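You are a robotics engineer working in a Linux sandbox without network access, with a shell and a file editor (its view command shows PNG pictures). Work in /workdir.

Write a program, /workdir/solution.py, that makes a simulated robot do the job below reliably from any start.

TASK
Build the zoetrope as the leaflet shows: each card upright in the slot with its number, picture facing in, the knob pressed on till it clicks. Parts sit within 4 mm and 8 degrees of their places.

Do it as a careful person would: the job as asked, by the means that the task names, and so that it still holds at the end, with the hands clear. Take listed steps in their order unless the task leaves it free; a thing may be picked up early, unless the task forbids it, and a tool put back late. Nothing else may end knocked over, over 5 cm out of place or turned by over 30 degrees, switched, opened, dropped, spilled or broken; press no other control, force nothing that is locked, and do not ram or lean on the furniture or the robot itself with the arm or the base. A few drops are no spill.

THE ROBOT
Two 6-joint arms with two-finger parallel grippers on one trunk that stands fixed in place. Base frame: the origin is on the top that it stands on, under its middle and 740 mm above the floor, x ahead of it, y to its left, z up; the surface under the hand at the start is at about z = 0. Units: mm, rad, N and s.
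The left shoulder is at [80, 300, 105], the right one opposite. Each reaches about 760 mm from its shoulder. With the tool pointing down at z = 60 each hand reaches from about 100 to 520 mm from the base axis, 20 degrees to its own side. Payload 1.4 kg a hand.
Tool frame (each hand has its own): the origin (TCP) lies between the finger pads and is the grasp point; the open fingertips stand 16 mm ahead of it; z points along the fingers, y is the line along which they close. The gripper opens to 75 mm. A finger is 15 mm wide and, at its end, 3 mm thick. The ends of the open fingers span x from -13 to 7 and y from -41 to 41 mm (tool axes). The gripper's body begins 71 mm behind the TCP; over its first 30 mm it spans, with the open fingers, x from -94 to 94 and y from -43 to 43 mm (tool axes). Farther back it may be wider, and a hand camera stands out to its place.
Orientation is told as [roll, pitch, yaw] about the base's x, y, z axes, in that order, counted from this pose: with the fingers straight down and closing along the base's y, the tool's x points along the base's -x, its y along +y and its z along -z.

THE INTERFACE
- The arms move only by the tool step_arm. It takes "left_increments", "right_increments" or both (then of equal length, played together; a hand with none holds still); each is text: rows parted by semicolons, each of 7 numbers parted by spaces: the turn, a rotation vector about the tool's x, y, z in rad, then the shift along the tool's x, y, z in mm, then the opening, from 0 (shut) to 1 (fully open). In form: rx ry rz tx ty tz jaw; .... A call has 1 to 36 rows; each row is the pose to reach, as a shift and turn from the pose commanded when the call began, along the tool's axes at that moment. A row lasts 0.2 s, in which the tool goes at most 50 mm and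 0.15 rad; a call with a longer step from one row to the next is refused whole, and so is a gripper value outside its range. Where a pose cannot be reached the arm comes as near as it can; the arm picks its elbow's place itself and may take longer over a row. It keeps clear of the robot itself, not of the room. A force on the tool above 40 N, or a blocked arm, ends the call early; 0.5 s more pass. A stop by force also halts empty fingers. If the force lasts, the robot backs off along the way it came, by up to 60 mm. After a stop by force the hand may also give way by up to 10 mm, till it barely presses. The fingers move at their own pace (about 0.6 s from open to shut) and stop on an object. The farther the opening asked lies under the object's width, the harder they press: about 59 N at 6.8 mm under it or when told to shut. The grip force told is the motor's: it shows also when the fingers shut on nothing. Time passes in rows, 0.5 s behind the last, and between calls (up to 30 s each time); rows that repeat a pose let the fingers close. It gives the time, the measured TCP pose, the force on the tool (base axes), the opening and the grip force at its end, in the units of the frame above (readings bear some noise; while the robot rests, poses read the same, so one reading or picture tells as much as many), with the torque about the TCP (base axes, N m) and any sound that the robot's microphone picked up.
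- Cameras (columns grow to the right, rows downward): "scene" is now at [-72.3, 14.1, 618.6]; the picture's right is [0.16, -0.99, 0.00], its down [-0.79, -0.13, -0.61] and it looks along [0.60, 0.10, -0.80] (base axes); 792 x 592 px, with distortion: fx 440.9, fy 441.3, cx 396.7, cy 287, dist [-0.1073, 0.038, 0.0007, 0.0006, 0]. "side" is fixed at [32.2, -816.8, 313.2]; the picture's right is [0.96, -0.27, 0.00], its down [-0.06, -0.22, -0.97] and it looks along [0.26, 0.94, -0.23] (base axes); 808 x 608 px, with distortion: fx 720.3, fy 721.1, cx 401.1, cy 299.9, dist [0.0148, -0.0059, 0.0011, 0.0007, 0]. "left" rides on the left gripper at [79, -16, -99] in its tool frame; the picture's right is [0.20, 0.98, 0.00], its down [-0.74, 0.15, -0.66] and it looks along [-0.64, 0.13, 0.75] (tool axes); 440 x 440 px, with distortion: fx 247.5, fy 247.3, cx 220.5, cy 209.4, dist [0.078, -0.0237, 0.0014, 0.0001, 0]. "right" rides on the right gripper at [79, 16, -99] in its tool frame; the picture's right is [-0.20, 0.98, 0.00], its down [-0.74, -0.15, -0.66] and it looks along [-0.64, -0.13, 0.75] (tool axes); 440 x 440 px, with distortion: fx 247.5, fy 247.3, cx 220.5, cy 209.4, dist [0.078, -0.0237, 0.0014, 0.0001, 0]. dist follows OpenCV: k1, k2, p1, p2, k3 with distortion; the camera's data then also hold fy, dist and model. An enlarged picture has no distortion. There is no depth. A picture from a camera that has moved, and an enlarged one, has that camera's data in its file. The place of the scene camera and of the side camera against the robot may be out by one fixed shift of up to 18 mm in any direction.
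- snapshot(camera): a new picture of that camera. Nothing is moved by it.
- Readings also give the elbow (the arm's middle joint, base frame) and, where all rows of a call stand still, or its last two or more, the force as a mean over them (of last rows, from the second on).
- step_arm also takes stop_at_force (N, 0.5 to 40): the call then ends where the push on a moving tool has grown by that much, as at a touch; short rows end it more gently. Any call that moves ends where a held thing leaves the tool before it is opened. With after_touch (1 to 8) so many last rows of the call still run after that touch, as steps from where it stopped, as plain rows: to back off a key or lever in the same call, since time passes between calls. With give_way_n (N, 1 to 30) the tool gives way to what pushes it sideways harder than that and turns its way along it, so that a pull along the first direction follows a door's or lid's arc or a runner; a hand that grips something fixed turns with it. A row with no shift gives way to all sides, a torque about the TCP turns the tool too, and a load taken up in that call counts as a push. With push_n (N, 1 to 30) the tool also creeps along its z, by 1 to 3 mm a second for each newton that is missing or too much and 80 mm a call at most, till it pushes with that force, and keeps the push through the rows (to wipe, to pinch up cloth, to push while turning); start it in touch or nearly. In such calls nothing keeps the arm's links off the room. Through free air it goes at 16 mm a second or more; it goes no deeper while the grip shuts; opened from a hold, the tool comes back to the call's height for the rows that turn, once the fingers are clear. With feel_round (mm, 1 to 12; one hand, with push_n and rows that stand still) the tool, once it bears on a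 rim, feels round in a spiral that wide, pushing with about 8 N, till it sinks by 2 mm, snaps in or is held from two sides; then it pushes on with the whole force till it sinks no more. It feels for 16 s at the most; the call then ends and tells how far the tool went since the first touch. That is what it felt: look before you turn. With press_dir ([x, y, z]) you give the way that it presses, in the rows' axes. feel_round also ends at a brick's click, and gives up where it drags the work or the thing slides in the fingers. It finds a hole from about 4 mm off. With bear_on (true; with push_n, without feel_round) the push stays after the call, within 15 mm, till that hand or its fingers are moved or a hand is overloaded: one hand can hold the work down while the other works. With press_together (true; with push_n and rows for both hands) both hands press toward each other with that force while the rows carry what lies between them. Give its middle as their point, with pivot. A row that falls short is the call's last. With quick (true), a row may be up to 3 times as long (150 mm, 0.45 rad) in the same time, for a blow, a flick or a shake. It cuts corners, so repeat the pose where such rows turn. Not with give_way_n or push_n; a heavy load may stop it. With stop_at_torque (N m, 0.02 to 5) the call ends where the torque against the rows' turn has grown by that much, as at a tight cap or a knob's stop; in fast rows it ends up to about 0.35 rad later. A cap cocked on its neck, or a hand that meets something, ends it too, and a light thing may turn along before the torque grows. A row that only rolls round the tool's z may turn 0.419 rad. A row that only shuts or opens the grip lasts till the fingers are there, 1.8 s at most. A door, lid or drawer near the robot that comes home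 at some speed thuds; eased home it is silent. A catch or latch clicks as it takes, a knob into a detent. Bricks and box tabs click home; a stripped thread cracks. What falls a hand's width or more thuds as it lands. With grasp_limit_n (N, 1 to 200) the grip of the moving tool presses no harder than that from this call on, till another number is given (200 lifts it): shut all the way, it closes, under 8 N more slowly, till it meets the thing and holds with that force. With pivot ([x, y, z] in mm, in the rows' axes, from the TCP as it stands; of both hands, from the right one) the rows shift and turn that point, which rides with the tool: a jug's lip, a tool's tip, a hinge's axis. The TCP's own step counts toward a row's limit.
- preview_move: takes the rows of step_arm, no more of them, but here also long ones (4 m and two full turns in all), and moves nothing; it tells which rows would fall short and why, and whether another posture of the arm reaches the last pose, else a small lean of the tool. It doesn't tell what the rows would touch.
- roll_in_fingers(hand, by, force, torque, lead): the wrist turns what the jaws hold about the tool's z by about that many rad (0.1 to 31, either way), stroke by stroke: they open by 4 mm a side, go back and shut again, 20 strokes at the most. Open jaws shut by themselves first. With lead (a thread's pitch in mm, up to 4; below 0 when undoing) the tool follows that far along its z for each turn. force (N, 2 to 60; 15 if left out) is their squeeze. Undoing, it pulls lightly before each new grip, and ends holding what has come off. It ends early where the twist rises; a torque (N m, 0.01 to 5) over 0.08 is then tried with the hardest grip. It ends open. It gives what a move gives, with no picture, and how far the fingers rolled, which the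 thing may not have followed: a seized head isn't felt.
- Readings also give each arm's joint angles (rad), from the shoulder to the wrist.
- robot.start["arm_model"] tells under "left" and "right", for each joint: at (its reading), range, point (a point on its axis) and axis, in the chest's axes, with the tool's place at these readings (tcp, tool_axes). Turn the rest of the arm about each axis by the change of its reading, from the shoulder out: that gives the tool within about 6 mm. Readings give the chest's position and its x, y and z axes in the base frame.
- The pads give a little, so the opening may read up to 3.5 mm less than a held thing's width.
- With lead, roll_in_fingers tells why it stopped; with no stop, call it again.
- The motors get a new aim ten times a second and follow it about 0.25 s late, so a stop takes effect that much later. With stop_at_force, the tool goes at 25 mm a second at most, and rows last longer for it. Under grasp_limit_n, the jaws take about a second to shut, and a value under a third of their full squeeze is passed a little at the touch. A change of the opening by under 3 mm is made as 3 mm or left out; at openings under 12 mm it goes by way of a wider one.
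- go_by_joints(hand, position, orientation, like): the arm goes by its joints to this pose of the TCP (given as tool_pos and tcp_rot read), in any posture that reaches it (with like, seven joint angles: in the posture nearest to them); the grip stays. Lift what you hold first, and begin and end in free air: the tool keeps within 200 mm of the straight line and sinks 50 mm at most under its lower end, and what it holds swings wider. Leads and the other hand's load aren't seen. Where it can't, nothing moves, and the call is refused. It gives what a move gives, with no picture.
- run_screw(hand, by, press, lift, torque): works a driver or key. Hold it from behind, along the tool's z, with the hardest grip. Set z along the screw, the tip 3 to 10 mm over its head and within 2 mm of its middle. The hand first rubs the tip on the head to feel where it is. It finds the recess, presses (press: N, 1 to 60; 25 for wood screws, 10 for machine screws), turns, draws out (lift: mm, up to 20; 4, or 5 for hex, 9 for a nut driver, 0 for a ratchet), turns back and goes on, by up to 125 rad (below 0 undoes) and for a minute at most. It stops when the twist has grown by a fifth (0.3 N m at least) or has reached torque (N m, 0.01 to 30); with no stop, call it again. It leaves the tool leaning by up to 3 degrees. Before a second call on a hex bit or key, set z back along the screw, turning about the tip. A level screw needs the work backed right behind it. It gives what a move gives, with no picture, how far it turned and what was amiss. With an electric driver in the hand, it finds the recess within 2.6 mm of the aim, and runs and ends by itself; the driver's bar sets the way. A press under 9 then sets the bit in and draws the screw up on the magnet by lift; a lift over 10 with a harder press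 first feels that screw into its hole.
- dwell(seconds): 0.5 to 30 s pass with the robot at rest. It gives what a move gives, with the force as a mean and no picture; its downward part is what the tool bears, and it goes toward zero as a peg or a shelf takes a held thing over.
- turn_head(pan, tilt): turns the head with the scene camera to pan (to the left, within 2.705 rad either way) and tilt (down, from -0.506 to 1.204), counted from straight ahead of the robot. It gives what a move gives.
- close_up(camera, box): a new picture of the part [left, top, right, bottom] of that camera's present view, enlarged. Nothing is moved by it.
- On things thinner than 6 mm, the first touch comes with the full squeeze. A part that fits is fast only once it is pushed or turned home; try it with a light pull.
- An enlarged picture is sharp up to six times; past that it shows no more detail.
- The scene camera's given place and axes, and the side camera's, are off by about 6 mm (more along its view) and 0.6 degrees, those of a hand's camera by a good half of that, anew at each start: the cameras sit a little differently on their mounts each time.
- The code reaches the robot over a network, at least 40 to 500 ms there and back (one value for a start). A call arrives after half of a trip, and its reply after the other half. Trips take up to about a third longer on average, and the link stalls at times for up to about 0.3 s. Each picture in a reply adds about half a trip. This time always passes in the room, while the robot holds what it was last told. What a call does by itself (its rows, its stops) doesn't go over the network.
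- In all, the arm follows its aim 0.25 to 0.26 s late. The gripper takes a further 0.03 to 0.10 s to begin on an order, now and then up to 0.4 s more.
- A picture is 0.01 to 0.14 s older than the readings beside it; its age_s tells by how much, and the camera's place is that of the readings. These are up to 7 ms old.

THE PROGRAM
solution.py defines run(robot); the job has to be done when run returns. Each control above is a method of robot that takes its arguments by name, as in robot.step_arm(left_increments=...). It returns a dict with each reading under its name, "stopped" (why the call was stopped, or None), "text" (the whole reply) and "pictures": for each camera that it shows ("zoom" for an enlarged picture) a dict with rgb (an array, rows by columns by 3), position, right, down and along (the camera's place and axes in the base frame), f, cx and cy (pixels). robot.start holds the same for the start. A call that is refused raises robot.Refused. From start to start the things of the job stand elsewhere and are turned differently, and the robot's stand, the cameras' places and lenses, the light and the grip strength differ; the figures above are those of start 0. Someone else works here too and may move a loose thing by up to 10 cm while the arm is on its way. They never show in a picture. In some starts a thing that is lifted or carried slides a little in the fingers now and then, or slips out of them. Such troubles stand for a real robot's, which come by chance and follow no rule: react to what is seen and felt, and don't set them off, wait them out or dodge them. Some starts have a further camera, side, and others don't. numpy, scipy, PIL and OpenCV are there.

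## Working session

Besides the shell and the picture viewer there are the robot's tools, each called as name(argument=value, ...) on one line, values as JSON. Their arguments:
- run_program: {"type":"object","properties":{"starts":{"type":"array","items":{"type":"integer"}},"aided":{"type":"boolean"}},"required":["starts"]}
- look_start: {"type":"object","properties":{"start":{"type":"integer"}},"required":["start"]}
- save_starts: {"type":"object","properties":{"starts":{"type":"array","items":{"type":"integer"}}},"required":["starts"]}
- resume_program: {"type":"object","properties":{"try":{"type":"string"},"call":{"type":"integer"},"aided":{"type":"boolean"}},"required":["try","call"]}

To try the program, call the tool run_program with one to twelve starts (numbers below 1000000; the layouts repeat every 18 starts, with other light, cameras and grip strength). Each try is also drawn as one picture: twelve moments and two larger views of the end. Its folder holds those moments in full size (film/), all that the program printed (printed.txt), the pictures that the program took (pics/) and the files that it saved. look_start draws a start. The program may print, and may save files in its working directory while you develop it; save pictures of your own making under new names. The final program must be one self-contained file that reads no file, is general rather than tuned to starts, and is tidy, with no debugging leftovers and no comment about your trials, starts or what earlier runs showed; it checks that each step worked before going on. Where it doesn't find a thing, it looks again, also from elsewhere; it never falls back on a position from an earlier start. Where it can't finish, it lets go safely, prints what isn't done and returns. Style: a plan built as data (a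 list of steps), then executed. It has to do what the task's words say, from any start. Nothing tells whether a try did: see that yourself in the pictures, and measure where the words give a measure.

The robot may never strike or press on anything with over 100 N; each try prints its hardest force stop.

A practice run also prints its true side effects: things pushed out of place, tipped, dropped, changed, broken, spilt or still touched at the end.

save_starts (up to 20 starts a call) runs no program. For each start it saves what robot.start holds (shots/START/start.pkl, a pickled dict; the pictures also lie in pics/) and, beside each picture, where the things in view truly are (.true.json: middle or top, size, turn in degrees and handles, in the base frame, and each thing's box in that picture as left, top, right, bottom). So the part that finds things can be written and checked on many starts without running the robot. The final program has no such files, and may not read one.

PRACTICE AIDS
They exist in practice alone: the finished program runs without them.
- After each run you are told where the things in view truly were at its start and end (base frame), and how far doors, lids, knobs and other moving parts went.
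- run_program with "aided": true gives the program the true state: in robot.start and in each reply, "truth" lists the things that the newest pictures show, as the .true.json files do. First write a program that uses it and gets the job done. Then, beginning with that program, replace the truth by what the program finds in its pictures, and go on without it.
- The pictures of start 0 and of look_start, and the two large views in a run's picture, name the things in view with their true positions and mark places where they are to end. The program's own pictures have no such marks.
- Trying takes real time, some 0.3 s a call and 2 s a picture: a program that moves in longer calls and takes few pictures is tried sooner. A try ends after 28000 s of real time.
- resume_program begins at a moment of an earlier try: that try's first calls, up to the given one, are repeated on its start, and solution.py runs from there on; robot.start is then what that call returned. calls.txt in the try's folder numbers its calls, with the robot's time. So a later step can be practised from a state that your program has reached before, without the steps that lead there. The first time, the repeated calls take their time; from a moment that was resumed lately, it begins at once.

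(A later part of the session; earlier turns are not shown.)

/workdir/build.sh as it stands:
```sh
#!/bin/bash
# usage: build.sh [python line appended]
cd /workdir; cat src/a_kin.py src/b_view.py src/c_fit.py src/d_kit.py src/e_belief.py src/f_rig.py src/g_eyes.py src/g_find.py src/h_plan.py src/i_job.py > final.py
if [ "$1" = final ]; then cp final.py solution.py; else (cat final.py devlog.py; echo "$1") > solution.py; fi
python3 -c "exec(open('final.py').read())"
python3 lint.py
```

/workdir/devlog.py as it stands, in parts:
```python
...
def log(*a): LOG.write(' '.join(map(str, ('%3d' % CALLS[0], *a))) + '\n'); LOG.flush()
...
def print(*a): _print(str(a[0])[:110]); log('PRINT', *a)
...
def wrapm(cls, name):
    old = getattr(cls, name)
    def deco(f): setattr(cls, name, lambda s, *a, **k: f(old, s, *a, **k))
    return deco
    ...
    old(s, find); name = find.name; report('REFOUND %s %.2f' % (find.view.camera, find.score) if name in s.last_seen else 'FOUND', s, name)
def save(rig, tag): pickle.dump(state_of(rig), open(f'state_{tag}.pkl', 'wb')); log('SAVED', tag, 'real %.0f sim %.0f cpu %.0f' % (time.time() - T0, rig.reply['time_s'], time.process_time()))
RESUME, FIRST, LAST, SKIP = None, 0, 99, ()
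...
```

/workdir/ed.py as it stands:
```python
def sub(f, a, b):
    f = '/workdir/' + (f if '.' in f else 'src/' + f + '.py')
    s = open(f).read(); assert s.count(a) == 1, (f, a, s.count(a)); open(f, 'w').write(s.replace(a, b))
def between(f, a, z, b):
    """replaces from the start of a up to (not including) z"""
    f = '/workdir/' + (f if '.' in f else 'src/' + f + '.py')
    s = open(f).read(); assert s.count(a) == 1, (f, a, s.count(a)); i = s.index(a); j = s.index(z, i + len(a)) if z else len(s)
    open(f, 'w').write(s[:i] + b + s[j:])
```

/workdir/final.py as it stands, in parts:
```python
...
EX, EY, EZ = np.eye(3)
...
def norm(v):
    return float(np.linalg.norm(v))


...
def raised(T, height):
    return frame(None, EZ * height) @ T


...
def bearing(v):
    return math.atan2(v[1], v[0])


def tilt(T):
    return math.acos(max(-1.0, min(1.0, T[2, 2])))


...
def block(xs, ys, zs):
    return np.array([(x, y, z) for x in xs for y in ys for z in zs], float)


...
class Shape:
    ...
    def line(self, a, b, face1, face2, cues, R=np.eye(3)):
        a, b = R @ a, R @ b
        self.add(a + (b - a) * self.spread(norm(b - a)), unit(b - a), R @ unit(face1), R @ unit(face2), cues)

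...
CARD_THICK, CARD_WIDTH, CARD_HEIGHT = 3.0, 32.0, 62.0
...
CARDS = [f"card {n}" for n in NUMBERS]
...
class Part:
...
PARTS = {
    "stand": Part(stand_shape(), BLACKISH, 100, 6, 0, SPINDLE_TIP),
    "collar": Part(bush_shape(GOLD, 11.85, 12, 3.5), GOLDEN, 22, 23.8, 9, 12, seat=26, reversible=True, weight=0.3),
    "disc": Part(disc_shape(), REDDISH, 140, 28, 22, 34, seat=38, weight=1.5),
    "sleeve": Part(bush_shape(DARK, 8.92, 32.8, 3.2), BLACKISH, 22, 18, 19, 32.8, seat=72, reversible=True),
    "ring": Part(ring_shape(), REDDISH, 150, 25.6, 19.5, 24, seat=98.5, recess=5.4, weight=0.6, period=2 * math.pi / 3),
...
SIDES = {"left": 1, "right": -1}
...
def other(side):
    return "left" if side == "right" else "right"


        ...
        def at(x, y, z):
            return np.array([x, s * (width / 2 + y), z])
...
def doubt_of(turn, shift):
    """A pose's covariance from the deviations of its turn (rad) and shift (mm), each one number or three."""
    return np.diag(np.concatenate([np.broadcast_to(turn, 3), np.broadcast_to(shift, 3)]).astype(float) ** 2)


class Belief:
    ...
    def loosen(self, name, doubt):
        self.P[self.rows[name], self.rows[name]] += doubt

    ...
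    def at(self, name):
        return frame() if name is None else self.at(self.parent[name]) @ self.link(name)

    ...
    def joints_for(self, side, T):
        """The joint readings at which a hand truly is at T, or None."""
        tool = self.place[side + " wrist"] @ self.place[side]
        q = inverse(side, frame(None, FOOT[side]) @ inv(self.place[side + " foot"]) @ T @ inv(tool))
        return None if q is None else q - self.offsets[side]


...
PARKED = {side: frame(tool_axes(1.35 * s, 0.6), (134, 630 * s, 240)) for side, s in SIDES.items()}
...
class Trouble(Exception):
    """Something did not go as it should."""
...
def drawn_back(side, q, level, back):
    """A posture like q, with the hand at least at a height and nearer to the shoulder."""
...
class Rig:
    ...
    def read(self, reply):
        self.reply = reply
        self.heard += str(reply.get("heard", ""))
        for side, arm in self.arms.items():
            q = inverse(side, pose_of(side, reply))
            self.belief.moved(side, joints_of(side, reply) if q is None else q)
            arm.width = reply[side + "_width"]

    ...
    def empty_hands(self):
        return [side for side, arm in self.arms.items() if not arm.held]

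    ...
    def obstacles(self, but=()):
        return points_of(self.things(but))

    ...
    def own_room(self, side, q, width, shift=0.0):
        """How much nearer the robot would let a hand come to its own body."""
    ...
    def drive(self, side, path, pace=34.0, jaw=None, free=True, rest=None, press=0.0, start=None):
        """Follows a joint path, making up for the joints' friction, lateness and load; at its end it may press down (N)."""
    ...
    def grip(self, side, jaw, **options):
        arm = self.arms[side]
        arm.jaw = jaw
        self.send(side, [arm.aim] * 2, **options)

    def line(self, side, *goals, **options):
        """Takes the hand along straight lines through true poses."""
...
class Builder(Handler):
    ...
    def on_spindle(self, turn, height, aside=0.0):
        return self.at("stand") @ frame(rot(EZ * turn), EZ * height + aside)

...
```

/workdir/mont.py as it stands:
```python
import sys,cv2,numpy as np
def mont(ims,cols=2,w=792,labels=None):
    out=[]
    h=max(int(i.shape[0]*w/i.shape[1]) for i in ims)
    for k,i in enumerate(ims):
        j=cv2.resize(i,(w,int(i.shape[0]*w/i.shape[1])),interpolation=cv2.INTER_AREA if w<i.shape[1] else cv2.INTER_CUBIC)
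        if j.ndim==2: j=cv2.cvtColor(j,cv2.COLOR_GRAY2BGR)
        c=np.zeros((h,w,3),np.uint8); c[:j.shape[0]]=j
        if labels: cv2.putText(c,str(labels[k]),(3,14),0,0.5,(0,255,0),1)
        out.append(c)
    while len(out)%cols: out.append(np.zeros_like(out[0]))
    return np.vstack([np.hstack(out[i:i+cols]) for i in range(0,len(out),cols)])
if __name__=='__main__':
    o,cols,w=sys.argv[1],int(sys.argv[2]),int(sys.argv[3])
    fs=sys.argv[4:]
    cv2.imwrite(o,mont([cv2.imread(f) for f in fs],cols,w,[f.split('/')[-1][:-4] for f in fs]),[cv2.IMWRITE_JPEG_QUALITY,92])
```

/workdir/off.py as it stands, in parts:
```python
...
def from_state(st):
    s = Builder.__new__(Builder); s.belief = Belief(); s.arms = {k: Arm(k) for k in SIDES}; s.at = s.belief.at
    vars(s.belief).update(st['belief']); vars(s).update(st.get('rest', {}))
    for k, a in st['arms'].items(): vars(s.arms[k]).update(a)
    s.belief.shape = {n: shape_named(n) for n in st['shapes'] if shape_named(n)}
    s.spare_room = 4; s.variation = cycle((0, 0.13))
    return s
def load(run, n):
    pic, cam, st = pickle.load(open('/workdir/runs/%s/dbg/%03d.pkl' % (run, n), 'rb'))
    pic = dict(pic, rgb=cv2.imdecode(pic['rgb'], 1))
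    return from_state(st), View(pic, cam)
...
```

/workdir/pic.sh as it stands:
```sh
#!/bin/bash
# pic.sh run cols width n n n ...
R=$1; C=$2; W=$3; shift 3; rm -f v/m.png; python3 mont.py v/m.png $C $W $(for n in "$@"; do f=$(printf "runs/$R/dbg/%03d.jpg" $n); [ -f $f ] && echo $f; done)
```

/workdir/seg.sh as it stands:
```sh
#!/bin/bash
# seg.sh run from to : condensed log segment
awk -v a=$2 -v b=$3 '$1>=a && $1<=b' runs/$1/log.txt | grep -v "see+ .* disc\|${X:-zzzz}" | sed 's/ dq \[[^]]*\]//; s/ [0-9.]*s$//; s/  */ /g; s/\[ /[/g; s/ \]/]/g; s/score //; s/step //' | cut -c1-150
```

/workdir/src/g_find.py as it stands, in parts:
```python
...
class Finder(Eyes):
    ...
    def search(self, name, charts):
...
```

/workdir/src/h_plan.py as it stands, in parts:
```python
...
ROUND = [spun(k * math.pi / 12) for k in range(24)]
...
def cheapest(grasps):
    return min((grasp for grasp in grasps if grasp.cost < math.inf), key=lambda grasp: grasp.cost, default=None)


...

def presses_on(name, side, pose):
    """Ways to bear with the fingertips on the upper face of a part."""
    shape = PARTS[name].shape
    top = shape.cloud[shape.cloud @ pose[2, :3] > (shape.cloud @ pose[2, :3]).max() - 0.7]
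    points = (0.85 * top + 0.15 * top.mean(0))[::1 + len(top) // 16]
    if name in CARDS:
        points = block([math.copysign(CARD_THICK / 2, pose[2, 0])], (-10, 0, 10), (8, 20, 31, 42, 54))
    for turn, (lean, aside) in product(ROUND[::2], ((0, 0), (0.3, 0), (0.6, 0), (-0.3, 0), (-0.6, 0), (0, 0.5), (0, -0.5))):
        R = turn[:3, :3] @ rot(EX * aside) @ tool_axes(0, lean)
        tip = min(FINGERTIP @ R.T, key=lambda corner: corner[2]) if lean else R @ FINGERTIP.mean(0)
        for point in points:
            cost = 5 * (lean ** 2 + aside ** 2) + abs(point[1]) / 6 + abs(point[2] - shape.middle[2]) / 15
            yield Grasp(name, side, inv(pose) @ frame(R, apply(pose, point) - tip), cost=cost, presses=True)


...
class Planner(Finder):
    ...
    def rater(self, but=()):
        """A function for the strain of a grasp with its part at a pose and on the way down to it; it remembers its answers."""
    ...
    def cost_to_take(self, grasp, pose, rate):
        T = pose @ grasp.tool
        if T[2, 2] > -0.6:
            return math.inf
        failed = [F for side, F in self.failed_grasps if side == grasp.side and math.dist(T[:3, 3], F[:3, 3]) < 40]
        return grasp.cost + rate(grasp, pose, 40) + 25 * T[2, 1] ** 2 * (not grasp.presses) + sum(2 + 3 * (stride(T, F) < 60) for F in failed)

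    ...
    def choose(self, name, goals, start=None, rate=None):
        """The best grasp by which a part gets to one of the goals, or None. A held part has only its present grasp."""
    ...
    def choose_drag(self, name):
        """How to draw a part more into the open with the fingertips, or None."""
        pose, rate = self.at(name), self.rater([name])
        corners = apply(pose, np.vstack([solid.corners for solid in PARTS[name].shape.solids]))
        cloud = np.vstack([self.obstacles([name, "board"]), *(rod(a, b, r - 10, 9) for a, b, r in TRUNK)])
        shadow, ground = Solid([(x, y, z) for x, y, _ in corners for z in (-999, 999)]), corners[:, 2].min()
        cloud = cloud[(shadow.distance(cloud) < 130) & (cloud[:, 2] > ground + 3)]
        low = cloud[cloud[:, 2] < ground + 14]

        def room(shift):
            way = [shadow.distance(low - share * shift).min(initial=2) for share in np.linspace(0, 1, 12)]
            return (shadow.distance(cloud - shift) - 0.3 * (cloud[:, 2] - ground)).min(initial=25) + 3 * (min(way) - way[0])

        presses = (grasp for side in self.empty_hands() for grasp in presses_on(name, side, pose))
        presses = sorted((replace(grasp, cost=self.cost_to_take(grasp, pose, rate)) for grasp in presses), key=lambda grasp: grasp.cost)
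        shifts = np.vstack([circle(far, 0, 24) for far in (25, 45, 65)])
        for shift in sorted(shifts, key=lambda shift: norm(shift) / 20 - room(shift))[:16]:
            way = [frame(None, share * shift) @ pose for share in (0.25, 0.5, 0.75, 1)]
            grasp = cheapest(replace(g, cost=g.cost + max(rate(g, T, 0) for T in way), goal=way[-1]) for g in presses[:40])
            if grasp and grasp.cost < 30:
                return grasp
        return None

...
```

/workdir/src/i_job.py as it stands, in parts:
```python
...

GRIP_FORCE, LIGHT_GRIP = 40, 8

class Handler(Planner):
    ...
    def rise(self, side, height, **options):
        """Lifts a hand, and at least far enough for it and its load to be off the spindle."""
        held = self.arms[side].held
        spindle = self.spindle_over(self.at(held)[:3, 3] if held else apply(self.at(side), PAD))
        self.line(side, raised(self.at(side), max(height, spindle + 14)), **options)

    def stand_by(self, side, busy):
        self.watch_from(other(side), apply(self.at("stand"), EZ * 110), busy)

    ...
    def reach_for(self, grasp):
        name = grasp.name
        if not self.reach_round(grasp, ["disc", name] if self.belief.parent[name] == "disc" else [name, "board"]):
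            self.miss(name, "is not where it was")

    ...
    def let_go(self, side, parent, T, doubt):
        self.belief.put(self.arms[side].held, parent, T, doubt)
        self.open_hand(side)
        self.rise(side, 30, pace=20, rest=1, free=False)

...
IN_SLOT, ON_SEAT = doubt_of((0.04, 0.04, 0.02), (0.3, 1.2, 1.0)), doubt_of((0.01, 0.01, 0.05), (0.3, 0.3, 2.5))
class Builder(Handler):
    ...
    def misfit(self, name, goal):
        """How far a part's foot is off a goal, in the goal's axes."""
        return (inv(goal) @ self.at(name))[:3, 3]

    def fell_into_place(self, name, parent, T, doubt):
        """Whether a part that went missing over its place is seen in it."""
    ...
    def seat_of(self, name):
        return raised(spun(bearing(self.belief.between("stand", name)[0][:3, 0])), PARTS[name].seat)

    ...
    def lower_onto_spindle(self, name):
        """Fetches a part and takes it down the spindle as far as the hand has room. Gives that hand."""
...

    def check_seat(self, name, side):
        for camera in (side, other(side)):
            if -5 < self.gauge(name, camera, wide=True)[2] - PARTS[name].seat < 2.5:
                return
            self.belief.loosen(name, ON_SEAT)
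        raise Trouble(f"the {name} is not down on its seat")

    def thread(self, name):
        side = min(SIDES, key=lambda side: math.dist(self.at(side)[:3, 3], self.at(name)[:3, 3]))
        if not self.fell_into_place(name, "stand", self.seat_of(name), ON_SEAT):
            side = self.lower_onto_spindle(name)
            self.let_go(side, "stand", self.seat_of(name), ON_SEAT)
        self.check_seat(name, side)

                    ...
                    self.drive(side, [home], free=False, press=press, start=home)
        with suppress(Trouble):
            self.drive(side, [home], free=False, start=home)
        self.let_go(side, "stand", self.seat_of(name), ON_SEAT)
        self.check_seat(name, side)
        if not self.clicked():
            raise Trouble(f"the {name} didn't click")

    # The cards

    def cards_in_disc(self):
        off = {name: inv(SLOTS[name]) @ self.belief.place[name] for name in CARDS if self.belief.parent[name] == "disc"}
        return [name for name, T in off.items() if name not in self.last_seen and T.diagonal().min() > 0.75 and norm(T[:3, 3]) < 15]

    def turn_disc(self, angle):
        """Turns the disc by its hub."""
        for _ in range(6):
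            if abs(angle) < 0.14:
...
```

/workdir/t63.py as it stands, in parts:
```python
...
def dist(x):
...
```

```bash
cd /workdir && cat > t84.py <<'E'
from off import *
for d in sorted(glob.glob('runs/026*')+glob.glob('runs/020*')):
    out=[]
    for k in (20,21,22,23,24):
        if not os.path.exists(f'{d}/state_{k}.pkl'): continue
        b=from_state(pickle.load(open(f'{d}/state_{k}.pkl','rb')))
        y=lambda n: math.degrees(bearing(b.at(n)[:3,0]))
        out.append('%6.1f %5.1f'%(y('disc'),(y('ring')-y('disc')+60)%120-60))
    print(d[5:],' | '.join(out))
b=from_state(pickle.load(open('runs/026_start60/state_22.pkl','rb')))
g=b.choose('knob',[b.on_spindle(bearing(t[:3,0]),130.5) for t in ROUND]); print(g.side,g.cost)
T=raised(b.at('knob')@g.tool,40); side='right'; goal=b.belief.joints_for(side,T); start=b.belief.joints[side]
b.belief.joints['left']=b.belief.joints_for('left',PARKED['left'])
cl=b.obstacles(); print(start,goal,b.room(side,start,cl,40),b.room(side,goal,cl,40))
for lv,back in ((-1000,0),(180,0),(220,0),(220,70),(120,0),(50,0)):
    stops=[start,drawn_back(side,start,lv,back),drawn_back(side,goal,lv,back),goal]
    print(lv,back,[[(int(b.room(side,q,cl,40)),int(b.own_room(side,q,40))) for q in np.linspace(a,c,6)[1:]] for a,c in zip(stops,stops[1:])][1:])
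E
python3 t84.py
```

```text
020_start41  133.8  15.4 |  133.8  -0.3 |  133.8  -0.1 |  133.8  -0.4 |  133.8  -0.8
020_start43  141.7   7.6 |  141.8  -0.1 |  141.8  -0.1 |  141.8   0.1 |  141.9  -0.2
020_start44  134.8  14.4
020_start45  136.2  14.3 |  136.2   0.1 |  136.2   0.2 |  136.2   0.2 |  136.1   0.2
026_start54  136.1  14.3 |  136.1  -0.2 |  136.1  -0.1 |  136.1  -0.1 |  136.1  -0.0
026_start55  112.5  37.4 |  112.5   0.5 |  112.5   0.3 |  112.5   0.3 |  112.7   0.2
026_start56 -122.0  32.3 | -122.0   0.1 | -122.0   0.2 | -122.0   0.2 | -121.9   0.1
026_start57  135.3  14.0 |  135.3  -0.3 |  135.3  -0.1 |  135.3   0.1 |  135.1   0.4
026_start58  134.8  14.5 |  134.8  -0.2 |  134.8  -0.0 |  134.8  -0.1 |  135.1  -0.6
026_start60  -47.8 -42.8 |  -47.8   0.2 |  -47.8   0.4 |  -47.7   0.8 |  -47.3   0.6
026_start64 -165.6 -45.2 | -165.7  -0.1 | -165.7  -0.0 | -165.6  -0.0 | -165.4  -0.1
026_start65 -121.7  32.2 | -121.7   0.4 | -121.7   0.3 | -121.7   0.3 | -122.1   0.6
right 5.805769435822209
[0.4 0.1 1.5 1.2 0.1 0.1] [ 0.9  0.2  2.1  1.3  0.2 -0.4] 17.74769410844149 11.325048653308585
-1000 0 [[(7, 94), (-2, 83), (0, 74), (-2, 68), (11, 49)], [(11, 49), (11, 49), (11, 49), (11, 49), (11, 49)]]
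180 0 [[(16, 94), (21, 88), (30, 83), (40, 82), (40, 84)], [(37, 82), (24, 79), (6, 75), (9, 68), (11, 49)]]
220 0 [[(40, 91), (40, 88), (40, 87), (40, 89), (40, 93)], [(40, 92), (37, 88), (19, 82), (9, 74), (11, 49)]]
220 70 [[(40, 71), (40, 69), (40, 70), (40, 73), (40, 78)], [(40, 77), (39, 75), (22, 72), (8, 67), (11, 49)]]
120 0 [[(14, 92), (4, 79), (21, 71), (25, 67), (18, 67)], [(7, 67), (8, 64), (10, 59), (11, 54), (11, 49)]]
50 0 [[(7, 94), (-2, 83), (0, 74), (-2, 68), (11, 49)], [(11, 49), (11, 49), (11, 49), (11, 49), (11, 49)]]
```

```bash
cd /workdir && X="card\|stand" ./seg.sh 026_start58 640 665 | cut -c1-120 | tail -32; ./pic.sh 026_start58 3 530 656 662 663
```

```text
657 see right sleeve nothing
657 see+ right sleeve 0.29/0.28 n 17 sur 1.2 [1.1 1.6 -0.6] [-0.1 0.1 -0.1]
657 see right ring 0.69/0.55 n 168 sur 7.6 [-1.4 -0.5 0.2] [-0.8 0.6 0.3]
657 see right washer 0.67/0.72 n 106 sur 18.5 [-4.3 -3.2 1.3] [0.2 -0.1 0.2]
657 see+ right washer 0.68/0.73 n 106 sur 6.6 [-4. -2.9 0.8] [-0.4 1.3 0.]
657 see right knob 0.78/0.76 n 135 sur 2.8 [-1.5 -1.3 0.9] [0.4 -0.5 0.]
657 rel knob [0. -0.1 130.9] r[0.2 -0.3 -0.] 0.31
657 SAVED 23 real 1700 sim 739 cpu 74
660 see scene disc 0.13/0.11 n 381 sur 1.5 [-0. -0.2 -0.] [-0. -0.1 1.1]
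660 see left disc 0.63/0.66 n 216 sur 9.2 [-1.3 -0.5 1.8] [-0.2 0.2 0.1]
660 see right disc 0.48/0.33 n 16 sur 6.2 [0.5 0.3 0.6] [0.1 -0.6 0.3]
661 see left disc 0.64/0.68 n 212 sur 0.5 [0.3 -0.2 -0.3] [0. 0. 0.1]
661 rel disc [-1.6 -2.3 38.3] r[-0. -0.3 0.] 0.27
662 see left disc 0.64/0.68 n 213 sur 0.3 [0.3 -0.2 -0.2] [0. 0. 0.1]
662 see left sleeve nothing
662 see+ left sleeve 0.58/0.39 n 35 sur 13.2 [4.2 -5. -7.2] [0.7 -0.1 0.4]
662 see left ring 0.27/0.14 n 339 sur 7.2 [-0.1 -0.4 -0.1] [-0.4 0.4 0.1]
662 see+ left ring nothing
662 rel ring [0.1 0.1 98.2] r[-0.2 -0. 0.] 0.14
663 see left sleeve nothing
663 see+ left sleeve 0.51/0.32 n 36 sur 12.4 [3.9 -4.7 -7.] [0.7 -0.3 0.5]
663 see left ring 0.29/0.14 n 339 sur 5.9 [-0. -0.4 -0.1] [-0.3 0.3 0.1]
663 see+ left ring nothing
663 see left washer 0.36/0.26 n 125 sur 1.7 [-0.8 0.5 0.4] [0.8 0.2 -0.]
663 see+ left washer 0.68/0.74 n 117 sur 20.3 [-5.9 1.3 1.8] [0.7 0.6 -0.]
663 see left knob nothing
663 see+ left knob 0.84/0.85 n 126 sur 15.9 [-1.2 -2.1 0.2] [-0.2 -0.6 -0.]
663 rel knob [-1.3 -1.9 131.2] r[0.2 -0.9 -0.] 0.56
663 SAVED 24 real 1709 sim 739 cpu 77
664 drive left by [1.7 438.5 32.7] short [-0.5 1. -0.6] F [1.1, -0.3, 0.9] w 75.0
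665 drive right by [-210.4 -675.9 31.9] short [1.1 1.5 1.6] F [0.6, 0.2, -2.8] w 35.8
665 END
```

View /workdir/v/m.png

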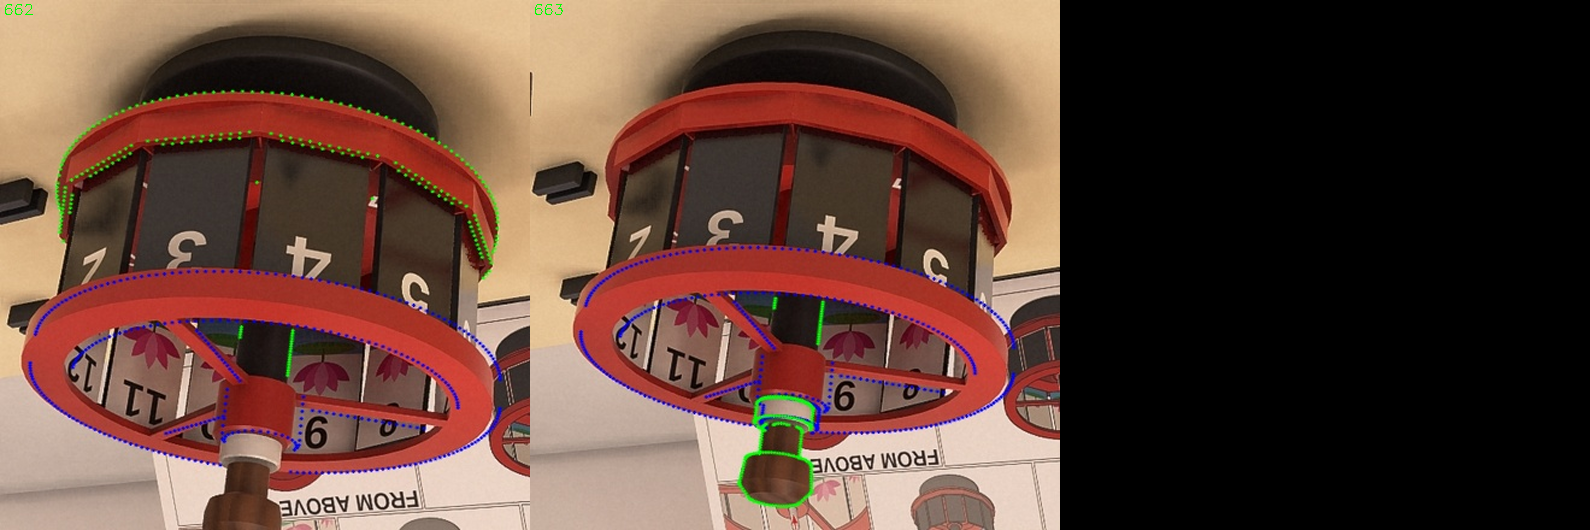

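```bash
cd /workdir && ./seg.sh 026_start58 633 657 | grep -v " see" | cut -c1-120; for r in 54 55 56 57 60 64 65; do echo $r $(grep -A3 -B4 "heard: snap" runs/026_start$r/log.txt | grep -o "F \[.*\] w" | tr -d 'Fw '); done
```

```text
633 in hand [-0.1 0.7 -0.8] r[1.8 0. -0.]
634 drive right by [113.2 43. 143.5] short [0.6 1.1 0.6] F [-2.9, -2.5, -1.9] w 23.0
635 drive left by [-2.2 -435.9 -33.2] short [-0.6 0.4 -0.4] F [0.1, -0.5, 2.5] w 75.0
637 rel knob [-2.1 -1.7 157.6] r[-0.6 0.1 0.] 0.34
638 drive right by [2. 1.3 -14.4] short [0.2 0.5 -0.2] F [-0.8, 0.2, 2.4] w 23.0
640 rel knob [-0.6 0.5 143.] r[-0.1 0.2 -0.] 0.26
641 drive right by [0.3 -0.5 -9.5] short [0.7 -1. -0.1] F [1.0, 0.4, 2.1] w 23.0
643 rel knob [0.1 -0.2 133.6] r[0.1 0.1 0.] 0.25
644 drive right by [-0.2 0.2 -0.1] short [-0.5 -0.2 -0.6] F [-4.3, -3.6, -2.1] w 23.0
644 rel knob [0.4 0.3 134.1] r[0.1 0.1 0.] 0.29
645 drive right by [-0. 0. -3.6] short [0.7 -0.3 0.3] F [-2.1, -2.9, 10.4] w 23.1
646 drive right by [0.7 -0.3 0.3] short [-0.8 -0.6 2.3] F [-3.9, -3.8, 13.8] w 23.0
647 drive right by [-0.8 -0.6 2.3] short [-1.2 -1.9 6.4] F [-6.4, -6.5, 14.5] w 23.0
648 drive right by [-1.2 -1.9 6.4] short [-0.3 -1.2 9.8] F [-5.7, -6.7, 17.1] w 23.0
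649 drive right by [-0.3 -1.2 9.8] short [-0. -2. 13.] F [-6.5, -7.9, 21.2] w 23.0
650 drive right by [-0. -2. 13.] short [-0. -0.6 16.8] F [-5.8, -6.4, 25.2] w 23.1
651 drive right by [-0. -0.6 16.8] short [0.7 -1.8 20.8] F [-4.7, -4.9, 25.5] w 23.2
652 drive right by [0.7 -1.8 20.8] short [-0. -2. 27.5] F [-3.1, -1.5, 20.7] w 23.5
653 TEXT heard: snap ['stopped', 'text', 'heard', 'pictures']
653 drive right by [-0. -2. 27.5] short [1.4 0.5 35.3] F [-1.6, -3.0, 21.1] w 22.8
654 drive right by [1.4 0.5 35.3] short [4.7 4.7 14.1] F [2.8, 3.4, -11.2] w 22.8
655 grip right 35.8 -> 35.8 0.1
656 drive right by [0.1 -0.1 30.] short [0.5 -1.9 -3.3] F [0.1, -1.6, -1.9] w 35.8
657 rel knob [0. -0.1 130.9] r[0.2 -0.3 -0.] 0.31
657 SAVED 23 real 1700 sim 739 cpu 74
54 [2.7,-0.8,-0.9] [2.2,0.1,10.0] [0.0,-0.2,1.1]
55 [1.8,1.3,1.7] [-0.7,-1.0,11.5] [-2.2,-2.4,15.8] [0.7,-0.3,0.8]
56 [3.4,-3.1,2.7] [-1.0,1.0,10.2] [-0.6,0.9,15.9] [-2.1,0.2,0.2]
57 [-1.1,1.2,-2.5] [-4.5,4.1,5.6] [-1.5,2.3,13.3] [-1.8,1.1,2.9]
60 [3.0,-4.7,3.4] [0.1,0.0,12.2] [-1.8,2.2,14.9] [3.1,-2.7,2.4]
64 [-4.2,0.6,-3.9] [0.6,0.2,11.9] [-0.9,0.6,2.3]
65 [-3.9,4.5,-3.8] [0.8,0.3,13.2] [-1.9,1.2,-0.8]
```

```bash
cd /workdir && cat > t85.py <<'E'
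import glob,re,sys
for d in sorted(glob.glob('runs/0*')):
    if d<'runs/'+sys.argv[1]: continue
    try: L=open(d+'/log.txt').read().split('\n')
    except: continue
    k=[i for i,l in enumerate(L) if 'heard: snap' in l]
    if not k: continue
    k=k[0]; j=max(i for i in range(k) if 'rel knob' in L[i]); p=[l for l in L[:k] if 'PICK knob' in l]; g=[l for l in L[:k] if ' grip ' in l]
    o=[]
    for l in L[j:k+3]:
        m=re.search(r'short \[(.*?)\].* F \[(.*?)\]',l)
        if m: o.append('%.0f@%.0f'%(float(m[2].split(',')[2]),float(m[1].split()[2])))
    print(d[5:],p and re.search(r'(left|right).*lean (\d+)',p[-1]).groups(),g[-1].split()[-1],' '.join(o))
E
python3 t85.py 010; grep -n "def give" -B8 -A10 src/a_kin.py
```

```text
012_start0 ('left', '35') 35.3 10@5
020_start41 ('left', '25') 35.2 12@0 16@2 0@-0
020_start43 ('left', '30') 36.9 8@-1 13@1 -1@-1
020_start45 ('left', '30') 36.3 10@1 -1@-0
023_start0 ('left', '30') 35.3 8@1 13@2 -4@0
023_start6 ('right', '45') 32.6 10@1 -2@-0
024_start13 ('right', '30') 37.2 10@1 5@-0
024_start14 ('right', '35') 32.7 10@1 0@-0
025_start10 ('left', '25') 33.0 14@-1 16@0 5@-1
025_start12 ('right', '35') 34.3 10@0 16@2 0@-0
026_start54 ('left', '30') 35.2 10@0 1@-1
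026_start55 ('right', '35') 39.9 12@1 16@2 1@-0
026_start56 ('left', '25') 34.3 10@-0 16@2 0@-0
026_start57 ('left', '25') 32.9 6@0 13@2 3@-0
026_start58 ('right', '55') 39.4 10@0 14@2 14@6 17@10 21@13 25@17 26@21 21@28 21@35 -11@14
026_start60 ('left', '45') 36.5 12@1 15@4 2@-0
026_start64 ('left', '25') 33.7 12@-1 2@-2
026_start65 ('left', '25') 32.3 13@1 -1@-0
131-    if abs(c) >= 1:
132-        return None
133-    bend = math.acos(c)
134-    q1 = math.atan2(r, z) - math.atan2(FORE * math.sin(bend), UPPER + FORE * c)
135-    q2 = bend + FORE_BEND
136-    return np.array([turn, q1, q2, wrap(pitch + math.pi - q1 - q2), swing, roll])
137-
138-
139:def give(side, q, point, force):
140-    """How far beyond q the joints have to aim for a point of the tool to push with a force."""
141-    here = apply(forward(side, q), point)
142-    return np.array([(apply(forward(side, q + 1e-4 * axis), point) - here) @ force for axis in np.eye(6)]) / 1e-4 / STIFFNESS
143-
144-
145-def pose_of(side, reading):
146-    R = Rotation.from_euler("xyz", reading[side + "_tcp_rot"]).as_matrix() @ DOWN
147-    return frame(R, reading[side + "_tool_pos"])
```

```bash
cd /workdir && python3 - <<'E'
from ed import *
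between('src/i_job.py','    def thread(self, name):','    # The cards\n','''    def nearer_hand(self, name):
        return min(SIDES, key=lambda side: math.dist(self.at(side)[:3, 3], self.at(name)[:3, 3]))

    def thread(self, name):
        if not self.fell_into_place(name, "stand", self.seat_of(name), ON_SEAT):
            side = self.lower_onto_spindle(name)
            self.let_go(side, "stand", self.seat_of(name), ON_SEAT)
        self.check_seat(name)

    def clicked(self):
        return "snap" in self.heard or "click" in self.heard

    def bear_down(self, side, name):
        """Presses a part ever harder, till it clicks or the hand slides on it, and eases off."""
        home = raised(self.at(side), PARTS[name].seat - self.misfit(name, self.at("stand"))[2])
        q = self.belief.joints_for(side, home)
        with suppress(Trouble):
            for press in np.arange(2, 15, 1.5):
                force, sunk = norm(self.reply[side + "_ft_force"]), home[2, 3] - self.at(side)[2, 3]
                if not self.clicked() and force < 33 and sunk < 3 + force / 5:
                    self.drive(side, [q], free=False, press=press, start=q)
        with suppress(Trouble):
            self.line(side, raised(self.at(side), 1.5), free=False)
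        self.belief.loosen("stand", doubt_of((0, 0, 0.03), (1.5, 1.5, 0)))

    def press_top(self, name):
        pose, rate = self.at(name), self.rater([name])
        presses = (grasp for side in self.empty_hands() for grasp in presses_on(name, side, pose, [EZ * PARTS[name].height]))
        grasp = cheapest(replace(grasp, cost=self.cost_to_take(grasp, pose, rate)) for grasp in presses)
        if not grasp:
            raise Trouble(f"no hand reaches the top of the {name}")
        self.failed_grasps.append((grasp.side, pose @ grasp.tool))
        self.stand_by(grasp.side, [pose @ grasp.tool])
        self.reach_for(grasp)
        self.bear_down(grasp.side, name)
        self.rise(grasp.side, 30, pace=14, free=False)

    def press_on(self, name):
        """Presses a part on as it is held, and if it slides in the fingers before it clicks, from above."""
        loose = self.belief.parent[name] != "stand" or name in self.last_seen
        if loose and not self.fell_into_place(name, "stand", raised(self.seat_of(name), 3), ON_SEAT):
            self.heard = ""
            side = self.lower_onto_spindle(name)
            self.grip(side, 0, grasp_limit_n=FULL_GRIP)
            self.bear_down(side, name)
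            self.let_go(side, "stand", raised(self.seat_of(name), 3 * (not self.clicked())), ON_SEAT)
        if not self.clicked():
            self.press_top(name)
        self.check_seat(name)
        if not self.clicked():
            raise Trouble(f"the {name} didn't click")

''')
sub('src/i_job.py','''    def nearer_hand(self, name):
        return min(SIDES, key=lambda side: math.dist(self.at(side)[:3, 3], self.at(name)[:3, 3]))

''','')
sub('src/i_job.py','''    def check_seat(self, name, side):
        for camera in (side, other(side)):''','''    def check_seat(self, name):
        for camera in sorted(SIDES, key=lambda side: math.dist(self.at(side)[:2, 3], self.at(name)[:2, 3])):''')
sub('src/i_job.py','GRIP_FORCE, LIGHT_GRIP = 40, 8','LIGHT_GRIP, GRIP_FORCE, FULL_GRIP = 8, 40, 200')
between('src/h_plan.py','def presses_on(name, side, pose):','    for turn, (lean, aside) in','''def upper_points(name, pose):
    """Some points on the upper face of a part."""
    if name in CARDS:
        return block([math.copysign(CARD_THICK / 2, pose[2, 0])], (-10, 0, 10), (8, 20, 31, 42, 54))
    cloud = PARTS[name].shape.cloud
    top = cloud[cloud @ pose[2, :3] > (cloud @ pose[2, :3]).max() - 0.7]
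    return (0.85 * top + 0.15 * top.mean(0))[::1 + len(top) // 16]


def presses_on(name, side, pose, points):
    """Ways to bear with the fingertips on some points of a part."""
    shape = PARTS[name].shape
''')
sub('src/h_plan.py','for grasp in presses_on(name, side, pose))','for grasp in presses_on(name, side, pose, upper_points(name, pose)))')
sub('devlog.py','def save(rig, tag):','''TOP = False
@wrapm(Builder, 'bear_down')
def _(old, s, side, name):
    log('BEAR', side, s.arms[side].held, 'tilt %.0f' % math.degrees(math.pi - tilt(s.at(side))))
    if not (TOP and s.arms[side].held): old(s, side, name)
def save(rig, tag):''')
E
./build.sh "SKIP=[*range(8,21),24]; TOP=True"
```

```text
2543 lines; longest 152
```

run_program(starts=[58,60,64,13], aided=true)

```text
start 58: the program ran to its end; ended at 246 s after 211 calls; force stops 0; side effects: none; picture: runs/027_start58/film.png
truly, at the start (base frame, mm): bearing collar middle [189.0, 160.0, 11.0], turned 60.0 degrees; slotted disc middle [232.0, 353.0, 27.0], turned 60.0 degrees; spacer sleeve middle [507.0, 365.0, 26.0], turned 132.0 degrees; picture card middle [260.0, -105.0, 41.0], turned -90.0 degrees; picture card middle [260.0, -177.0, 41.0], turned -90.0 degrees; picture card middle [260.0, -249.0, 41.0], turned -90.0 degrees; picture card middle [260.0, -321.0, 41.0], turned -90.0 degrees; picture card middle [355.0, -105.0, 41.0], turned -90.0 degrees; picture card middle [355.0, -177.0, 41.0], turned -90.0 degrees; picture card middle [355.0, -249.0, 41.0], turned -90.0 degrees; picture card middle [355.0, -321.0, 41.0], turned -90.0 degrees; picture card middle [450.0, -105.0, 41.0], turned -90.0 degrees; picture card middle [450.0, -177.0, 41.0], turned -90.0 degrees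; picture card middle [450.0, -249.0, 41.0], turned -90.0 degrees; picture card middle [450.0, -321.0, 41.0], turned -90.0 degrees; top ring middle [435.0, 220.0, 22.0], turned -90.0 degrees
truly, at the end (base frame, mm): bearing collar middle [360.0, 30.0, 42.0], turned 131.0 degrees; slotted disc middle [360.0, 30.0, 65.0], turned -45.0 degrees; spacer sleeve middle [360.0, 30.0, 98.0], turned 71.0 degrees; picture card middle [260.0, -105.0, 41.0], turned -90.0 degrees; picture card middle [260.0, -177.0, 41.0], turned -90.0 degrees; picture card middle [260.0, -249.0, 41.0], turned -90.0 degrees; picture card middle [260.0, -321.0, 41.0], turned -90.0 degrees; picture card middle [355.0, -105.0, 41.0], turned -90.0 degrees; picture card middle [355.0, -177.0, 41.0], turned -90.0 degrees; picture card middle [355.0, -249.0, 41.0], turned -90.0 degrees; picture card middle [355.0, -321.0, 41.0], turned -90.0 degrees; picture card middle [450.0, -105.0, 41.0], turned -90.0 degrees; picture card middle [450.0, -177.0, 41.0], turned -90.0 degrees; picture card middle [450.0, -249.0, 41.0], turned -90.0 degrees; picture card middle [450.0, -321.0, 41.0], turned -90.0 degrees; top ring middle [360.0, 30.0, 120.0], turned -165.0 degrees

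start 60: the program ran to its end; ended at 366 s after 250 calls; force stops 0; side effects: none; picture: runs/027_start60/film.png
truly, at the start (base frame, mm): bearing collar middle [110.0, -97.0, 6.0], turned -166.0 degrees; slotted disc middle [217.0, 152.0, 27.0], turned 130.0 degrees; spacer sleeve middle [432.0, 189.0, 26.0], turned 111.0 degrees; picture card middle [260.0, -305.0, 41.0], turned -90.0 degrees; picture card middle [260.0, -377.0, 41.0], turned -90.0 degrees; picture card middle [260.0, -449.0, 41.0], turned -90.0 degrees; picture card middle [260.0, -521.0, 41.0], turned -90.0 degrees; picture card middle [355.0, -305.0, 41.0], turned -90.0 degrees; picture card middle [355.0, -377.0, 41.0], turned -90.0 degrees; picture card middle [355.0, -449.0, 41.0], turned -90.0 degrees; picture card middle [355.0, -521.0, 41.0], turned -90.0 degrees; picture card middle [450.0, -305.0, 41.0], turned -90.0 degrees; picture card middle [450.0, -377.0, 41.0], turned -90.0 degrees; picture card middle [450.0, -449.0, 41.0], turned -90.0 degrees; picture card middle [450.0, -521.0, 41.0], turned -90.0 degrees; top ring middle [435.0, 20.0, 22.0], turned -90.0 degrees
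truly, at the end (base frame, mm): bearing collar middle [360.0, -170.0, 42.0], turned 164.0 degrees; slotted disc middle [360.0, -170.0, 65.0], turned 75.0 degrees; spacer sleeve middle [360.0, -170.0, 98.0], turned 82.0 degrees; picture card middle [260.0, -305.0, 41.0], turned -90.0 degrees; picture card middle [260.0, -377.0, 41.0], turned -90.0 degrees; picture card middle [260.0, -449.0, 41.0], turned -90.0 degrees; picture card middle [260.0, -521.0, 41.0], turned -90.0 degrees; picture card middle [355.0, -305.0, 41.0], turned -90.0 degrees; picture card middle [355.0, -377.0, 41.0], turned -90.0 degrees; picture card middle [355.0, -449.0, 41.0], turned -90.0 degrees; picture card middle [355.0, -521.0, 41.0], turned -90.0 degrees; picture card middle [450.0, -305.0, 41.0], turned -90.0 degrees; picture card middle [450.0, -377.0, 41.0], turned -90.0 degrees; picture card middle [450.0, -449.0, 41.0], turned -90.0 degrees; picture card middle [450.0, -521.0, 41.0], turned -90.0 degrees; top ring middle [360.0, -170.0, 120.0], turned -45.0 degrees
press the knob on till it clicks: the right arm has no clear way
press the knob on till it clicks: the left arm has no clear way
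press the knob on till it clicks: the right arm has no clear way

start 64: the program ran to its end; ended at 368 s after 271 calls; force stops 0; side effects: none; picture: runs/027_start64/film.png
truly, at the start (base frame, mm): bearing collar middle [139.0, 412.0, 6.0], turned 115.0 degrees; slotted disc middle [216.0, 593.0, 27.0], turned -53.0 degrees; spacer sleeve middle [493.0, 554.0, 26.0], turned -36.0 degrees; picture card middle [260.0, 95.0, 41.0], turned -90.0 degrees; picture card middle [260.0, 23.0, 41.0], turned -90.0 degrees; picture card middle [260.0, -49.0, 41.0], turned -90.0 degrees; picture card middle [260.0, -121.0, 41.0], turned -90.0 degrees; picture card middle [355.0, 95.0, 41.0], turned -90.0 degrees; picture card middle [355.0, 23.0, 41.0], turned -90.0 degrees; picture card middle [355.0, -49.0, 41.0], turned -90.0 degrees; picture card middle [355.0, -121.0, 41.0], turned -90.0 degrees; picture card middle [450.0, 95.0, 41.0], turned -90.0 degrees; picture card middle [450.0, 23.0, 41.0], turned -90.0 degrees; picture card middle [450.0, -49.0, 41.0], turned -90.0 degrees; picture card middle [450.0, -121.0, 41.0], turned -90.0 degrees; top ring middle [435.0, 420.0, 22.0], turned -90.0 degrees
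truly, at the end (base frame, mm): bearing collar middle [360.0, 230.0, 42.0], turned -5.0 degrees; slotted disc middle [360.0, 230.0, 65.0], turned -135.0 degrees; spacer sleeve middle [360.0, 230.0, 98.0], turned -81.0 degrees; picture card middle [260.0, 95.0, 41.0], turned -90.0 degrees; picture card middle [260.0, 23.0, 41.0], turned -90.0 degrees; picture card middle [260.0, -49.0, 41.0], turned -90.0 degrees; picture card middle [260.0, -121.0, 41.0], turned -90.0 degrees; picture card middle [355.0, 95.0, 41.0], turned -90.0 degrees; picture card middle [355.0, 23.0, 41.0], turned -90.0 degrees; picture card middle [355.0, -49.0, 41.0], turned -90.0 degrees; picture card middle [355.0, -121.0, 41.0], turned -90.0 degrees; picture card middle [450.0, 95.0, 41.0], turned -90.0 degrees; picture card middle [450.0, 23.0, 41.0], turned -90.0 degrees; picture card middle [450.0, -49.0, 41.0], turned -90.0 degrees; picture card middle [450.0, -121.0, 41.0], turned -90.0 degrees; top ring middle [360.0, 230.0, 120.0], turned -135.0 degrees

start 13: the program ran to its end; ended at 825 s after 520 calls; force stops 0; side effects: none; picture: runs/027_start13/film.png
truly, at the start (base frame, mm): bearing collar middle [35.0, 153.0, 6.0], turned -59.0 degrees; slotted disc middle [231.0, 365.0, 27.0], turned 63.0 degrees; spacer sleeve middle [403.0, 302.0, 26.0], turned 20.0 degrees; picture card middle [210.0, -155.0, 41.0], turned -90.0 degrees; picture card middle [210.0, -227.0, 41.0], turned -90.0 degrees; picture card middle [210.0, -299.0, 41.0], turned -90.0 degrees; picture card middle [210.0, -371.0, 41.0], turned -90.0 degrees; picture card middle [305.0, -155.0, 41.0], turned -90.0 degrees; picture card middle [305.0, -227.0, 41.0], turned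 -90.0 degrees; picture card middle [305.0, -299.0, 41.0], turned -90.0 degrees; picture card middle [305.0, -371.0, 41.0], turned -90.0 degrees; picture card middle [400.0, -155.0, 41.0], turned -90.0 degrees; picture card middle [400.0, -227.0, 41.0], turned -90.0 degrees; picture card middle [400.0, -299.0, 41.0], turned -90.0 degrees; picture card middle [400.0, -371.0, 41.0], turned -90.0 degrees; top ring middle [385.0, 170.0, 22.0], turned -90.0 degrees
truly, at the end (base frame, mm): bearing collar middle [310.0, -20.0, 42.0], turned 163.0 degrees; slotted disc middle [310.0, -20.0, 65.0], turned -30.0 degrees; spacer sleeve middle [310.0, -20.0, 98.0], turned -34.0 degrees; picture card middle [210.0, -155.0, 41.0], turned -90.0 degrees; picture card middle [210.0, -227.0, 41.0], turned -90.0 degrees; picture card middle [210.0, -299.0, 41.0], turned -90.0 degrees; picture card middle [210.0, -371.0, 41.0], turned -90.0 degrees; picture card middle [305.0, -155.0, 41.0], turned -90.0 degrees; picture card middle [305.0, -227.0, 41.0], turned -90.0 degrees; picture card middle [305.0, -299.0, 41.0], turned -90.0 degrees; picture card middle [305.0, -371.0, 41.0], turned -90.0 degrees; picture card middle [400.0, -155.0, 41.0], turned -90.0 degrees; picture card middle [400.0, -227.0, 41.0], turned -90.0 degrees; picture card middle [400.0, -299.0, 41.0], turned -90.0 degrees; picture card middle [400.0, -371.0, 41.0], turned -90.0 degrees; top ring middle [359.0, -43.0, 73.0], turned -143.0 degrees
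put the ring on the spindle: the ring is not to be seen at the spindle
put the ring on the spindle: the ring is nowhere to be seen
put the ring on the spindle: the ring is nowhere to be seen
put the ring on the spindle: the ring is nowhere to be seen
put the ring on the spindle: the ring is nowhere to be seen
put the ring on the spindle: the ring is nowhere to be seen
put the ring on the spindle: the ring is nowhere to be seen
put the ring on the spindle: the ring is nowhere to be seen
Not done: put the ring on the spindle; put the washer on the spindle; press the knob on till it clicks; check
```

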